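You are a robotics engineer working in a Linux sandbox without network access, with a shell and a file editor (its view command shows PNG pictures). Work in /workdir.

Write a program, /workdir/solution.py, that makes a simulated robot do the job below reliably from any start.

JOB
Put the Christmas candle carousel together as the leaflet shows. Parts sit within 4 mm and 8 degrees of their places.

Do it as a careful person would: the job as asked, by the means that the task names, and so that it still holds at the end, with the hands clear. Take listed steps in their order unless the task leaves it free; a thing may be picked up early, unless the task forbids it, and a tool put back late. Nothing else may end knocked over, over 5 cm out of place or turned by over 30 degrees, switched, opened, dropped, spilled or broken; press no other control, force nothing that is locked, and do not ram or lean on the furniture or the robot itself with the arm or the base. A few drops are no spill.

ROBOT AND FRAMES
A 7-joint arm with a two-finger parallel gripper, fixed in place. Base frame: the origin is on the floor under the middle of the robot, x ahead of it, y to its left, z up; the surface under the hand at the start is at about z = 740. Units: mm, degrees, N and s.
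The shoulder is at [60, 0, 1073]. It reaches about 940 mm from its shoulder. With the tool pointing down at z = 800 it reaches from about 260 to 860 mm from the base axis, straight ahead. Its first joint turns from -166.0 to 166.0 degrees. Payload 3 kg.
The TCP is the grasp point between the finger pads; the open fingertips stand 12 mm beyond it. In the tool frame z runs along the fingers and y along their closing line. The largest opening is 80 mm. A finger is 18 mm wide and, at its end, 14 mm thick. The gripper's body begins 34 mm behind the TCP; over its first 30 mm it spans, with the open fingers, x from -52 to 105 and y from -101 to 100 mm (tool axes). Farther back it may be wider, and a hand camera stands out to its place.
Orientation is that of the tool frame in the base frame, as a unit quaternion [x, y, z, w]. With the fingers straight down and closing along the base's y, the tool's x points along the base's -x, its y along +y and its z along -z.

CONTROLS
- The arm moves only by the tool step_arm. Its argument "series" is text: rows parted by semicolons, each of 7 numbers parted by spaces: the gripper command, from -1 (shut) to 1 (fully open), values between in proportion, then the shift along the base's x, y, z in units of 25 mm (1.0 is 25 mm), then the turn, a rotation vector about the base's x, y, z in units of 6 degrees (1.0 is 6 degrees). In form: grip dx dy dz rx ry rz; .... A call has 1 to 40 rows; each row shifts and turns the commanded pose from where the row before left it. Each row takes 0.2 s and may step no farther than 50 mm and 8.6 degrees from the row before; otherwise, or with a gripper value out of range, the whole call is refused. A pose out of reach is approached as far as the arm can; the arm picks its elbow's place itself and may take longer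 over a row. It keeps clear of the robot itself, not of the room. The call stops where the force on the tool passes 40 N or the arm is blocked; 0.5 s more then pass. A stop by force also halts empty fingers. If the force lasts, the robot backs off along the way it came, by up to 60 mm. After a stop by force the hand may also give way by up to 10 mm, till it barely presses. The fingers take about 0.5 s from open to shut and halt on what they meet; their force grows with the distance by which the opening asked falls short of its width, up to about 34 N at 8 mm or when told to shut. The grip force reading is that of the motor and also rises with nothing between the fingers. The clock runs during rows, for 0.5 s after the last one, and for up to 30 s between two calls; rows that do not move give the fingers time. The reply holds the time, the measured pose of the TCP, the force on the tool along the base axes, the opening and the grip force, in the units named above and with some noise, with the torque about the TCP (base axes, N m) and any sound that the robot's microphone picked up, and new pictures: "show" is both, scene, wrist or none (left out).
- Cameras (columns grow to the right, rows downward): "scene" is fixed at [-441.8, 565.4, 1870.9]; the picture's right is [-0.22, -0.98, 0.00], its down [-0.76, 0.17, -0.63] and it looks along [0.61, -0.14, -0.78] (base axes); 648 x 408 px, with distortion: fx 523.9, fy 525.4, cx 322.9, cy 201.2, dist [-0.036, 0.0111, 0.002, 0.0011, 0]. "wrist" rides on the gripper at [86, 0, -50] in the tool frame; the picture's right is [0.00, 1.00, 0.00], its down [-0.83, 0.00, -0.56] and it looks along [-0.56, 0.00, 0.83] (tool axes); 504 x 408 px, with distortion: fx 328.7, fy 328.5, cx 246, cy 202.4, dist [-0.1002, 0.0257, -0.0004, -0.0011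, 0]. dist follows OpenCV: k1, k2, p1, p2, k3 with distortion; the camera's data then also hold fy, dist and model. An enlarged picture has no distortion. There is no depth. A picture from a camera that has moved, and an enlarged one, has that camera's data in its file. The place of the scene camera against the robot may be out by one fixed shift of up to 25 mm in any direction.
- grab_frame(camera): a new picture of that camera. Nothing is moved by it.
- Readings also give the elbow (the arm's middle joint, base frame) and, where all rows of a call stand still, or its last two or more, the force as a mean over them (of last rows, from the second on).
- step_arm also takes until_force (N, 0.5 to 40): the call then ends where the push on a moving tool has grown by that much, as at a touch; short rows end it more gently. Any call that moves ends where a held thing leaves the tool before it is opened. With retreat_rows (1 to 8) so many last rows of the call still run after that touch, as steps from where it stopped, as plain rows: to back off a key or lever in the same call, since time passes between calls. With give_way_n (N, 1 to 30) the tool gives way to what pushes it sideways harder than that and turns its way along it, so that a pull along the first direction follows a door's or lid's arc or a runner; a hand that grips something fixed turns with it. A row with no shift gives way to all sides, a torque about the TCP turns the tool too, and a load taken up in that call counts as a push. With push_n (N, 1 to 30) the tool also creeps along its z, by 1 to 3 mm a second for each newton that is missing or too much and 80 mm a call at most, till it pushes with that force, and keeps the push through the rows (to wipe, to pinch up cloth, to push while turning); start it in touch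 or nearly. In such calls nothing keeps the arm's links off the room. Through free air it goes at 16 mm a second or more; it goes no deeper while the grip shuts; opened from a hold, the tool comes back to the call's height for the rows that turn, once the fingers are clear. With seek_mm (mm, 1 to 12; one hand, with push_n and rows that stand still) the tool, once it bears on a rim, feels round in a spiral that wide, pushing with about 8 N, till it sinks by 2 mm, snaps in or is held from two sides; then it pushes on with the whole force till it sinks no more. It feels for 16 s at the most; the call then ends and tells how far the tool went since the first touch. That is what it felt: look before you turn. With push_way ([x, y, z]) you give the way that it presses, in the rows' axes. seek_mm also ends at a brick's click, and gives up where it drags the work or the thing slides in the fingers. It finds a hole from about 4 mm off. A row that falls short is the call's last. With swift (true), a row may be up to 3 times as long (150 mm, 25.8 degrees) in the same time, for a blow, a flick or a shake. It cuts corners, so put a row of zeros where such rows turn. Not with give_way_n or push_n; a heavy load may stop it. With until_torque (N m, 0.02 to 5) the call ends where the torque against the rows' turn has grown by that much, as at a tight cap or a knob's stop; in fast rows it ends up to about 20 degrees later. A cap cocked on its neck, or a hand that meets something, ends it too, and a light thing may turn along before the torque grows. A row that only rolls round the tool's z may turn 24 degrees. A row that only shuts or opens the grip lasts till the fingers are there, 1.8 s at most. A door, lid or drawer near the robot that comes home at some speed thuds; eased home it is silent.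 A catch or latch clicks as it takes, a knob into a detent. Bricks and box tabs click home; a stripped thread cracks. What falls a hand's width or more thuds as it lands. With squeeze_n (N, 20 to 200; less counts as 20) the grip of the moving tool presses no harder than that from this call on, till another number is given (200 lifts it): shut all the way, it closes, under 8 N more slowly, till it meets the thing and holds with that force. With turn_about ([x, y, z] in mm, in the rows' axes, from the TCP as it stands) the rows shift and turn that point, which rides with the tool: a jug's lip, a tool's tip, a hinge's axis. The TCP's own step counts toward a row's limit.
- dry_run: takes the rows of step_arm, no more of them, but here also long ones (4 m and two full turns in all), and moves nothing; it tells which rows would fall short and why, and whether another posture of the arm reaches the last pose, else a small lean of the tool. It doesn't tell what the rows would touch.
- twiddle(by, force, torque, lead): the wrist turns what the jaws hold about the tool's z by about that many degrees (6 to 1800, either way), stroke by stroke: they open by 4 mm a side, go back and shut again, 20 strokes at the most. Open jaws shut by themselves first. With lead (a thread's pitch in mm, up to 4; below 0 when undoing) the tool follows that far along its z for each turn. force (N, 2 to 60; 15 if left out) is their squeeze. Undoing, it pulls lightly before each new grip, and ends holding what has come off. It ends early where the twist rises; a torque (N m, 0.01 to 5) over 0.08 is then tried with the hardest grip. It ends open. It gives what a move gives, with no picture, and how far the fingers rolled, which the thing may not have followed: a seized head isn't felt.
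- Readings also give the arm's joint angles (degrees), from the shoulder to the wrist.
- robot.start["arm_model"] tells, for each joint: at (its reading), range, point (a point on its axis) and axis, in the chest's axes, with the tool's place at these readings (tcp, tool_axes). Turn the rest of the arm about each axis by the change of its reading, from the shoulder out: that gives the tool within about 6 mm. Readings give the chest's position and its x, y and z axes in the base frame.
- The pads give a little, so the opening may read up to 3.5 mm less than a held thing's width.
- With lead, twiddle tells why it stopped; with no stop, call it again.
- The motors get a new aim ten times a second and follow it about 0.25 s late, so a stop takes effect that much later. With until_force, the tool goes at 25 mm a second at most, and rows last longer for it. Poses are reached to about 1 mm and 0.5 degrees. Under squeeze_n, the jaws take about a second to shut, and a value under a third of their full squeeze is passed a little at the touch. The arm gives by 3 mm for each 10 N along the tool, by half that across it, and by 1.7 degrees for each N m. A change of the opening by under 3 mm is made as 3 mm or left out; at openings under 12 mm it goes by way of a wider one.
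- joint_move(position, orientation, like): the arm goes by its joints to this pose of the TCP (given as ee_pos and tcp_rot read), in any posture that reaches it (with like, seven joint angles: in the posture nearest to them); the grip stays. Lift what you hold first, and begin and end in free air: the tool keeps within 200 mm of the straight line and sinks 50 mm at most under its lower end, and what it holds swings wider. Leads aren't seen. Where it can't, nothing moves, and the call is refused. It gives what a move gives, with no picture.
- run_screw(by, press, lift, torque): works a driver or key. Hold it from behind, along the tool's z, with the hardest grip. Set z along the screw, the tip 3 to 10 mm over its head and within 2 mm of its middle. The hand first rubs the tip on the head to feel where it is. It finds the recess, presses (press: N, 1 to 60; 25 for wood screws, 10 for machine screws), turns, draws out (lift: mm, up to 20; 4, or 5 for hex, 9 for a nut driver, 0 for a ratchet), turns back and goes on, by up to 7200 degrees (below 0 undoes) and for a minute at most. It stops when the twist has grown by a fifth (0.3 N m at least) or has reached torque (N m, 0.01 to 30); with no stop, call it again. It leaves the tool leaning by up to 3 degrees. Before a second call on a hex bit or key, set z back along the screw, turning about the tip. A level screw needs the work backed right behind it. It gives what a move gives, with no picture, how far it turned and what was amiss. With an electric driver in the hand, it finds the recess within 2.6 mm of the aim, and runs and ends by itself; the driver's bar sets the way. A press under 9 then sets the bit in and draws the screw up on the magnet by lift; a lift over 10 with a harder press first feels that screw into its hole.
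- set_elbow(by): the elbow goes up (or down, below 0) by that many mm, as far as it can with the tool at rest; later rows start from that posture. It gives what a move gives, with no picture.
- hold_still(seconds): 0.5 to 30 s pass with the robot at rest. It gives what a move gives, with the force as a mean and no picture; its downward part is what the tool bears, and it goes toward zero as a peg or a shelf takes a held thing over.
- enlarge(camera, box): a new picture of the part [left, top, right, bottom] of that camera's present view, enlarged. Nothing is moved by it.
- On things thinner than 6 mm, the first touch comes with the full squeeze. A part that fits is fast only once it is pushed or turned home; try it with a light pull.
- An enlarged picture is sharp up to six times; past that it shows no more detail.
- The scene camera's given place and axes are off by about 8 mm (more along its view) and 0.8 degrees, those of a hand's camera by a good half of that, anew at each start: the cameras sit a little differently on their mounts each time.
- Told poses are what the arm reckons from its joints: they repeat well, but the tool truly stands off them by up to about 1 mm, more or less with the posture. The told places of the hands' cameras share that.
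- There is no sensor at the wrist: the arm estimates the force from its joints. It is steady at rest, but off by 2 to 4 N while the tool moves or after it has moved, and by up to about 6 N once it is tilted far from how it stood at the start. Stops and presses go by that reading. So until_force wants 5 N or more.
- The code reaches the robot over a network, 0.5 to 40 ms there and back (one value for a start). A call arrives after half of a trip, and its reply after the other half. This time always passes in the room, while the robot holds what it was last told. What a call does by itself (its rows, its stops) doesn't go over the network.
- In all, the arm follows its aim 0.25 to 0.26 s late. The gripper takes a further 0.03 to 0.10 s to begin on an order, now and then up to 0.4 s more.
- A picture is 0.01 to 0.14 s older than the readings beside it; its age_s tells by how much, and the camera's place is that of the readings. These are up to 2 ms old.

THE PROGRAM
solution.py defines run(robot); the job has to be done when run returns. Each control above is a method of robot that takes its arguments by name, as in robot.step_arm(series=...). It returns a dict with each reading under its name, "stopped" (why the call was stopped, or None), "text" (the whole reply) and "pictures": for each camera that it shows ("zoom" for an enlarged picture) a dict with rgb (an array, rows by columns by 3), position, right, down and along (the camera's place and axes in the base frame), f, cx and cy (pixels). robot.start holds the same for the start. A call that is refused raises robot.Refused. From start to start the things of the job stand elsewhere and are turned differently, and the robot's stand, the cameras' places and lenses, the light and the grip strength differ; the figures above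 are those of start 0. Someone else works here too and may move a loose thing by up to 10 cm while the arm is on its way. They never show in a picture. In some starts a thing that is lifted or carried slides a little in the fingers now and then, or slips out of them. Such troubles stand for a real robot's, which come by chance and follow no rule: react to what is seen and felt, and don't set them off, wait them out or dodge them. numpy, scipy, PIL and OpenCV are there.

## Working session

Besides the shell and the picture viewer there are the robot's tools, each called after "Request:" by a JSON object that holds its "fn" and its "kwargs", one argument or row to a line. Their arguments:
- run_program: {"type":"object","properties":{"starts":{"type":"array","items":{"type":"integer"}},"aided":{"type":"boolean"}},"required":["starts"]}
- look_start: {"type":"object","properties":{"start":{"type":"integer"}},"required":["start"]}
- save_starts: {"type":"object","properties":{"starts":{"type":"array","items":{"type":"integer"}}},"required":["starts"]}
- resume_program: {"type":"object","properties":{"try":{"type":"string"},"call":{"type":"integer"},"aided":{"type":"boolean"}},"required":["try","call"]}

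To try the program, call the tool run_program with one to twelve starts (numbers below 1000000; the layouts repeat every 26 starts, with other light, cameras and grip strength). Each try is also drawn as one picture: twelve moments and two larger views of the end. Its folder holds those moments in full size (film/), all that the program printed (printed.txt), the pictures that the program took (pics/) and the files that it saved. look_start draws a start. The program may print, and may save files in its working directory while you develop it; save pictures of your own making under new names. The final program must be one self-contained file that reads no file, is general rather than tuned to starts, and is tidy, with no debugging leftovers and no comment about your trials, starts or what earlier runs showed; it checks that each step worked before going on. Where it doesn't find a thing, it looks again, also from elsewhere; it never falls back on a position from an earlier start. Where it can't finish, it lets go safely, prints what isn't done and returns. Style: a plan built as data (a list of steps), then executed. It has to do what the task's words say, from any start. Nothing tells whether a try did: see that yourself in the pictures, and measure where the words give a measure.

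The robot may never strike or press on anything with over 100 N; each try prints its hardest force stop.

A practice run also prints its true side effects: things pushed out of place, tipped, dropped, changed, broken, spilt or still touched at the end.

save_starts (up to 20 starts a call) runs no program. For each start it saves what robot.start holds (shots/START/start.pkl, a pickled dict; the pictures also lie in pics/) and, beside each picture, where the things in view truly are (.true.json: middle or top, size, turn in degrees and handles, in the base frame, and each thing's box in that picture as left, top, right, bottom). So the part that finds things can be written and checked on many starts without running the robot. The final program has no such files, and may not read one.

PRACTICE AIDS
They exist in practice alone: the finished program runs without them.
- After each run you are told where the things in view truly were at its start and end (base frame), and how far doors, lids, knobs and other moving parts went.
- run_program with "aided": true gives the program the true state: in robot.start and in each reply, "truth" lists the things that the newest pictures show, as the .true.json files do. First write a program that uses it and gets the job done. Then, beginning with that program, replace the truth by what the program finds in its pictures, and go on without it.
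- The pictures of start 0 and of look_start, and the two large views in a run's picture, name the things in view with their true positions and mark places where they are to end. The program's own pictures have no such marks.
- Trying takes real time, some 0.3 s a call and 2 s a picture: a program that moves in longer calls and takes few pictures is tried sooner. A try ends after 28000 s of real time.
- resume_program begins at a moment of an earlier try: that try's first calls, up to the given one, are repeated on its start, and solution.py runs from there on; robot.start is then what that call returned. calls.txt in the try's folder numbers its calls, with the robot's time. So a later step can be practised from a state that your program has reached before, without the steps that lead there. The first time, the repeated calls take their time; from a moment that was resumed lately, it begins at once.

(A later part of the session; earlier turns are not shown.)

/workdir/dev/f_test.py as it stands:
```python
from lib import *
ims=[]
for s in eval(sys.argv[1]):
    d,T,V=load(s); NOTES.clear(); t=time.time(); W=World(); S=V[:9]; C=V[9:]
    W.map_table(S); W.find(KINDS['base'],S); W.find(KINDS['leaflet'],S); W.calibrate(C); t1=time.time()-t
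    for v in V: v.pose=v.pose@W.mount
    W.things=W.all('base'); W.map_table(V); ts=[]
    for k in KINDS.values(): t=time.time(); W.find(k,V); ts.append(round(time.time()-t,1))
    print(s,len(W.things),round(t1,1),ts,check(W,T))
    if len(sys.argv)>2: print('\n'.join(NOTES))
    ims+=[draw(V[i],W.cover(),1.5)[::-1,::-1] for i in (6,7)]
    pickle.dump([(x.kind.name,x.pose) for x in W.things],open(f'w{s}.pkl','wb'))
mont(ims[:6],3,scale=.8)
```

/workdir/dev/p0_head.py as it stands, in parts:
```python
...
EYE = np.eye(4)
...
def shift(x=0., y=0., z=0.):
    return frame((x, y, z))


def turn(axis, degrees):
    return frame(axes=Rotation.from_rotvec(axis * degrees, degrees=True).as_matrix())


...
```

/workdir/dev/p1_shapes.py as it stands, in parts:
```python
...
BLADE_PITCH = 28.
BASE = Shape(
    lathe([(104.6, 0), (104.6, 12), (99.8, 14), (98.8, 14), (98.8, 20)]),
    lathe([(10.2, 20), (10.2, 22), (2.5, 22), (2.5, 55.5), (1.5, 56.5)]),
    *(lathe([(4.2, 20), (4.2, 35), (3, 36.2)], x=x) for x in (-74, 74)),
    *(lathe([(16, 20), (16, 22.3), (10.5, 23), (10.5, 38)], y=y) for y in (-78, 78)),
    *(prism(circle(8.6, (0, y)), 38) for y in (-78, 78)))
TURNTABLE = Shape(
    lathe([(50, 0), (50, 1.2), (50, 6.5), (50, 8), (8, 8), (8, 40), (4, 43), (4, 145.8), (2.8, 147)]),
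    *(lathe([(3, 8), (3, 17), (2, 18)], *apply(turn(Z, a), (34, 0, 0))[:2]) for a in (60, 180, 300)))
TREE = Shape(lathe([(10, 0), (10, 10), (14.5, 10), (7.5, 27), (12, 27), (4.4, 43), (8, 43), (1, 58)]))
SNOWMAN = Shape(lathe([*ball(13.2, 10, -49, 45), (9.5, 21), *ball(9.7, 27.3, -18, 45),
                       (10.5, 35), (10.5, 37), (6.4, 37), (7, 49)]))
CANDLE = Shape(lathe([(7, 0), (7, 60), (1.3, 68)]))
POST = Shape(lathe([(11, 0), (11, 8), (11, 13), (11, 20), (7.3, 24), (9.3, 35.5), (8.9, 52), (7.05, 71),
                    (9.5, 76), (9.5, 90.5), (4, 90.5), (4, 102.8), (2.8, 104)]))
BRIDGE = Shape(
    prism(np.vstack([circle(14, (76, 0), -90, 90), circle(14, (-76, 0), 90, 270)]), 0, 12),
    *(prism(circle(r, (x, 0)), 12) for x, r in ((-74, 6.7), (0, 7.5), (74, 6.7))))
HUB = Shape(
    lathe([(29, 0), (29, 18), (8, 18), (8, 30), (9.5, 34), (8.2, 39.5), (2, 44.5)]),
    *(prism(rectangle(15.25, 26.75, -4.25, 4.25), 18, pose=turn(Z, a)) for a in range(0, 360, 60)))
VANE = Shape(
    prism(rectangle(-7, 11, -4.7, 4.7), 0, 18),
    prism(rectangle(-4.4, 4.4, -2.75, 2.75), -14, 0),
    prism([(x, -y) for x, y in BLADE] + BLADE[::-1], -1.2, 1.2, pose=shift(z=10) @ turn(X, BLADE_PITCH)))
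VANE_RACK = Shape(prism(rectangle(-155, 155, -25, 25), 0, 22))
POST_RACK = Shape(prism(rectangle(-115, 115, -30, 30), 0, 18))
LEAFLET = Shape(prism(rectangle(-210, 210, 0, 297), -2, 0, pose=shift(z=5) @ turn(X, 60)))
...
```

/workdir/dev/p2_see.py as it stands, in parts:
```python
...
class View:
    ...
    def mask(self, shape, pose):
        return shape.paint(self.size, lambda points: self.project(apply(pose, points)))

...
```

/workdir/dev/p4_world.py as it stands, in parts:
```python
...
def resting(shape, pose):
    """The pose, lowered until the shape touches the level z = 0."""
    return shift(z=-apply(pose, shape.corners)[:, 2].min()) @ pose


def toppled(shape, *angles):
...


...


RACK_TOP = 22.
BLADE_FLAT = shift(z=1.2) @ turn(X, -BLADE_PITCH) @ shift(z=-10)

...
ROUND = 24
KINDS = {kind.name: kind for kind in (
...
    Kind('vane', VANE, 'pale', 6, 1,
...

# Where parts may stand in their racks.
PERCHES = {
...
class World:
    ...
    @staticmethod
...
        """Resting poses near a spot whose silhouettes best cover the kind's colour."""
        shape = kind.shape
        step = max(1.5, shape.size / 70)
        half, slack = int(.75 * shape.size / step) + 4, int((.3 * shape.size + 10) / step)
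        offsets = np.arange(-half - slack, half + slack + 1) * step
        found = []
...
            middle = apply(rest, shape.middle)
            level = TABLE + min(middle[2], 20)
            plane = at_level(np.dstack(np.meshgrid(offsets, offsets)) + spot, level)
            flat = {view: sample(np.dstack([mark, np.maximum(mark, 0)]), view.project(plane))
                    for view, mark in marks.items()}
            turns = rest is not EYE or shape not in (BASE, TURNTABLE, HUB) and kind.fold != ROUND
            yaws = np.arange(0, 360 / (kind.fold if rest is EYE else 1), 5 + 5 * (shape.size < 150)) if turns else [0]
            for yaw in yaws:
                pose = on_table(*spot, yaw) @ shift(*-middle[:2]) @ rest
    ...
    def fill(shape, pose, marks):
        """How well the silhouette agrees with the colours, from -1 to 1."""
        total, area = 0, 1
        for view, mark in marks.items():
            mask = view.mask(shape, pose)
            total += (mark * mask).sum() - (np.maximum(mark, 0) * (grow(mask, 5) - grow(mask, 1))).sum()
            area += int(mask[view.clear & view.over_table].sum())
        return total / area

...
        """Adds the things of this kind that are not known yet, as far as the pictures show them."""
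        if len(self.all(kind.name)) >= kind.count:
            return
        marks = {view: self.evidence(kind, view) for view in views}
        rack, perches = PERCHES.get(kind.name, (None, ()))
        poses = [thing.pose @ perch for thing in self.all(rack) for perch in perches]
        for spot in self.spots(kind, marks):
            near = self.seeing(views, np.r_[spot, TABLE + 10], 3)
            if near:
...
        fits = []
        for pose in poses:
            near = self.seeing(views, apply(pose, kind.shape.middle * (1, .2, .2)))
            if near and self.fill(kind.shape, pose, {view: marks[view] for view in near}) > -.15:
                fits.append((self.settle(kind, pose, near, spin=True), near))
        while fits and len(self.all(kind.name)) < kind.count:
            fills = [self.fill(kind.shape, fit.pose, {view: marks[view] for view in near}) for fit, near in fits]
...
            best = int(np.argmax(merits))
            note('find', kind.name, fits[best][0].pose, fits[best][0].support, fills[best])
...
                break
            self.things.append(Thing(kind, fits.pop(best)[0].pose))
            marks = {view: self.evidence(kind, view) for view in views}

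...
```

```bash
cd /workdir/dev; python3 - <<'E'
s=open('p4_world.py').read()
old=s[s.index("def toppled("):s.index("# Where parts may stand")]
new='''def toppled(shape, *angles):
    return [resting(shape, turn(Y, angle)) for angle in angles]


def lying_vanes(*angles):
    return [resting(VANE, turn(Y, pitch) @ turn(X, roll)) for pitch, roll in angles]


RACK_TOP = 22.
BLADE_FLAT = shift(z=1.2) @ turn(X, -BLADE_PITCH) @ shift(z=-10)

# `fold` is the number of like positions in a full turn; `rests` are the poses in which a thing is laid out,
# `falls` those in which it may also come to lie.
Kind = namedtuple('Kind', 'name shape colour count fold rests falls', defaults=([EYE], []))
ROUND = 24
KINDS = {kind.name: kind for kind in (
    Kind('base', BASE, 'dark', 1, 2),
    Kind('leaflet', LEAFLET, 'grey', 1, 1),
    Kind('vane rack', VANE_RACK, 'pale', 1, 2),
    Kind('post rack', POST_RACK, 'pale', 1, 2),
    Kind('bridge', BRIDGE, 'dark', 1, 2),
    Kind('turntable', TURNTABLE, 'pale', 1, 3, falls=toppled(TURNTABLE, 108.4)),
    Kind('hub', HUB, 'red', 1, 6),
    Kind('candle', CANDLE, 'red', 2, ROUND, falls=toppled(CANDLE, 90)),
    Kind('post', POST, 'pale', 2, ROUND, falls=toppled(POST, 91.2)),
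    Kind('tree', TREE, 'green', 2, ROUND, falls=toppled(TREE, 98.4)),
    Kind('snowman', SNOWMAN, 'grey', 1, ROUND, falls=toppled(SNOWMAN, 95.7)),
    Kind('vane', VANE, 'pale', 6, 1,
         rests=lying_vanes((-9.2, -90), (-6.6, -79.7)) + [BLADE_FLAT, shift(z=RACK_TOP) @ BLADE_FLAT],
         falls=lying_vanes((-9.4, 90), (6.5, 152))))}

'''
s=s.replace(old,new)
s=s.replace("def guesses(kind, spot, marks):","def guesses(kind, rests, spot, marks):").replace("for rest in kind.rests:\n            middle","for rest in rests:\n            middle")
s=s.replace('''    def find(self, kind, views):
        """Adds the things of this kind that are not known yet, as far as the pictures show them."""
''','''    def find(self, kind, views, fallen=False):
        """Adds the things of this kind that are not known yet, as far as the pictures show them."""
''')
s=s.replace("poses += self.guesses(kind, spot, {view: marks[view] for view in near}) if near else []",
"if near:\n                poses += self.guesses(kind, kind.rests + kind.falls * fallen, spot, {view: marks[view] for view in near})")
s=s.replace("merits = [fit.support + fill if fill > .08 else 0 for (fit, _), fill in zip(fits, fills)]",
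"merits = [(fit.support + fill / 2) * (fill > .08 and fit.support > .4) for (fit, _), fill in zip(fits, fills)]")
s=s.replace("if merits[best] < .75:","if merits[best] < .62:")
open('p4_world.py','w').write(s)
E
timeout 570 python3 f_test.py "[10,0,3,5]" v > /tmp/f1.txt 2>&1 &
timeout 570 python3 f_test.py "[12,17,22,24]" v > /tmp/f2.txt 2>&1; wait; grep -hv '^find\|^calib' /tmp/f1.txt /tmp/f2.txt; grep -h '^find' /tmp/f1.txt /tmp/f2.txt | awk '{k=$2; if($3=="rack")k=k"r"; a[k]=a[k]" "$(NF-1)"/"$NF} END{for(k in a)print k,a[k]}'
```

```text
Traceback (most recent call last):
  File "/workdir/dev/f_test.py", line 5, in <module>
    W.map_table(S); W.find(KINDS['base'],S); W.find(KINDS['leaflet'],S); W.calibrate(C); t1=time.time()-t
                                                                         ~~~~~~~~~~~^^^
  File "/workdir/dev/p4_world.py", line 217, in calibrate
    base, = self.all('base')
    ^^^^^
ValueError: not enough values to unpack (expected 1, got 0)
12 20 4.1 [0.0, 2.4, 1.5, 1.7, 0.9, 0.6, 0.5, 0.4, 0.5, 0.4, 0.3, 9.5] []
17 19 3.8 [0.0, 2.2, 1.1, 1.4, 0.7, 0.4, 0.5, 0.4, 0.4, 0.3, 0.3, 8.8] ['post@[243.0, 506.0] t0 e54.8 a0', 'vane@[840.0, -79.0] t90 e3.0 a3']
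22 20 4.2 [0.0, 2.4, 1.6, 1.6, 0.9, 0.5, 0.5, 0.4, 0.4, 0.3, 0.3, 8.9] []
24 20 3.9 [0.0, 2.5, 1.3, 1.6, 1.1, 0.5, 0.5, 0.5, 0.4, 0.4, 0.3, 10.2] ['snowman@[447.0, -328.0] t0 e2.2 a0', 'post@[540.0, 463.0] t0 e2.6 a0', 'candle@[540.0, 352.0] t0 e2.3 a0', 'post@[540.0, 408.0] t0 e2.5 a0', 'vane@[638.0, -108.0] t90 e2.5 a0', 'vane@[779.0, -194.0] t90 e3.0 a0']
snowman  0.70/0.81 0.63/0.70 0.59/0.74 0.73/0.82
postr  0.79/0.85 0.71/0.82 0.68/0.81 0.78/0.83
vane  0.78/0.85 0.70/0.88 0.70/0.83 0.62/0.91 0.64/0.53 0.53/0.54 0.78/0.94 0.74/0.95 0.73/0.94 0.72/0.93 0.72/0.86 0.60/0.88 0.81/0.91 0.74/0.89 0.72/0.89 0.68/0.93 0.67/0.84 0.63/0.86 0.83/0.95 0.79/0.95 0.79/0.85 0.75/0.92 0.74/0.92 0.70/0.93
base  0.59/0.88 0.51/0.93 0.55/0.93 0.61/0.95
vaner  0.80/0.93 0.82/0.96 0.78/0.97 0.80/0.96
hub  0.66/0.90 0.62/0.92 0.60/0.92 0.70/0.93
turntable  0.78/0.95 0.76/0.97 0.73/0.92 0.83/0.90
leaflet  0.76/0.71 0.90/0.75 0.63/0.73 0.91/0.73 0.56/0.69 0.89/0.73 0.59/0.75 0.94/0.76
candle  0.73/0.81 0.74/0.77 0.72/0.79 0.71/0.79 0.73/0.79 0.71/0.75 0.76/0.80 0.73/0.78
tree  0.79/0.82 0.74/0.83 0.68/0.76 0.67/0.78 0.65/0.70 0.65/0.67 0.79/0.76 0.72/0.81
bridge  0.75/0.71 0.71/0.70 0.70/0.83 0.75/0.82
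post  0.62/0.29 0.61/0.18 0.56/0.28 0.55/0.08 0.56/0.46 0.60/0.20 0.64/0.27 0.63/0.19
```

```bash
cd /workdir/dev; python3 - <<'E'
s=open('p4_world.py').read()
s=s.replace("area += int(mask[view.clear & view.over_table].sum())","area += np.where(mark == 0, .25, 1)[(mask > 0) & view.clear & view.over_table].sum()")
s=s.replace("(fill > .08 and fit.support > .4)","(fill > .1 and fit.support > .25)")
open('p4_world.py','w').write(s)
E
timeout 570 python3 f_test.py "[10,0,3,5]" v > /tmp/f1.txt 2>&1 &
timeout 570 python3 f_test.py "[12,17,22,24]" v > /tmp/f2.txt 2>&1; wait; grep -hv '^find\|^calib' /tmp/f1.txt /tmp/f2.txt; grep -h '^find' /tmp/f1.txt /tmp/f2.txt | awk '{k=$2; if($3=="rack")k=k"r"; a[k]=a[k]" "$(NF-1)"/"$NF} END{for(k in a)print k,a[k]}' | grep '^base\|^post\|^vane '; grep -h ^calib /tmp/f1.txt /tmp/f2.txt
```

```text
10 20 5.2 [0.0, 2.8, 1.4, 1.8, 1.0, 0.6, 0.6, 0.5, 0.5, 0.5, 0.4, 10.6] []
0 20 4.1 [0.0, 1.5, 1.4, 1.6, 1.0, 0.6, 0.6, 0.5, 0.6, 0.4, 0.4, 10.5] []
3 20 4.9 [0.0, 2.2, 1.2, 1.9, 1.0, 0.9, 0.6, 0.5, 0.6, 0.4, 0.4, 10.9] ['vane@[282.0, 254.0] t29 e6.4 a2']
5 20 4.1 [0.0, 2.0, 1.4, 1.5, 1.2, 0.6, 0.6, 0.5, 0.6, 0.4, 0.4, 10.7] ['turntable@[528.0, 669.0] t0 e1.3 a51']
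12 20 4.9 [0.0, 2.8, 1.7, 1.9, 0.9, 0.6, 0.5, 0.5, 0.6, 0.4, 0.4, 10.5] []
17 20 3.7 [0.0, 2.3, 1.2, 1.4, 0.8, 0.5, 0.5, 0.5, 0.5, 0.4, 0.4, 8.8] ['vane@[840.0, -79.0] t90 e3.0 a3']
22 20 4.3 [0.0, 2.6, 1.7, 1.8, 1.0, 0.6, 0.6, 0.5, 0.5, 0.4, 0.3, 10.3] []
24 20 4.2 [0.0, 2.7, 1.5, 1.9, 1.3, 0.7, 0.6, 0.6, 0.5, 0.4, 0.4, 10.2] ['snowman@[447.0, -328.0] t0 e2.2 a0', 'post@[540.0, 463.0] t0 e2.6 a0', 'candle@[540.0, 352.0] t0 e2.3 a0', 'post@[540.0, 408.0] t0 e2.5 a0', 'vane@[638.0, -108.0] t90 e2.5 a0', 'vane@[779.0, -194.0] t90 e3.0 a0']
postr  0.67/0.83 0.76/0.86 0.72/0.84 0.81/0.86 0.79/0.85 0.71/0.82 0.68/0.81 0.78/0.83
vane  0.79/0.90 0.75/0.91 0.75/0.89 0.74/0.86 0.75/0.66 0.67/0.69 0.77/0.98 0.77/0.92 0.79/0.85 0.78/0.80 0.70/0.85 0.66/0.84 0.74/0.95 0.71/0.91 0.73/0.86 0.67/0.88 0.69/0.83 0.54/0.83 0.83/0.95 0.78/0.91 0.72/0.85 0.70/0.81 0.69/0.82 0.68/0.81 0.78/0.85 0.70/0.88 0.70/0.83 0.62/0.91 0.64/0.75 0.53/0.68 0.78/0.94 0.74/0.95 0.73/0.94 0.72/0.93 0.72/0.86 0.60/0.88 0.81/0.91 0.74/0.89 0.72/0.89 0.68/0.93 0.67/0.84 0.63/0.89 0.83/0.95 0.79/0.95 0.79/0.85 0.75/0.92 0.74/0.92 0.70/0.93
base  0.40/0.91 0.47/0.91 0.41/0.89 0.68/0.92 0.59/0.88 0.51/0.93 0.55/0.93 0.61/0.95
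post  0.64/0.47 0.64/0.45 0.61/0.69 0.60/0.33 0.59/0.65 0.58/0.44 0.62/0.72 0.60/0.44 0.62/0.61 0.61/0.47 0.56/0.59 0.55/0.25 0.56/0.73 0.60/0.48 0.64/0.57 0.63/0.47
calibrate [-1.92  2.57 14.48 -0.01  0.17 -0.2 ] 0.75
calibrate [ 1.24 -0.39 -8.36  0.22 -0.63 -0.15] 0.74
calibrate [  4.38  -2.83 -10.21   0.07  -0.03   0.53] 0.73
calibrate [-2.66 -0.24 -0.18 -0.19  0.53  0.05] 0.74
calibrate [1.14 4.68 3.14 0.2  0.38 0.  ] 0.73
calibrate [ 1.73 -1.09 -2.16  0.18  0.03  0.58] 0.75
calibrate [-0.82 -0.45  2.74  0.    0.51  0.5 ] 0.71
calibrate [ 1.07 -4.24  4.41  0.08  0.11  0.31] 0.76
```

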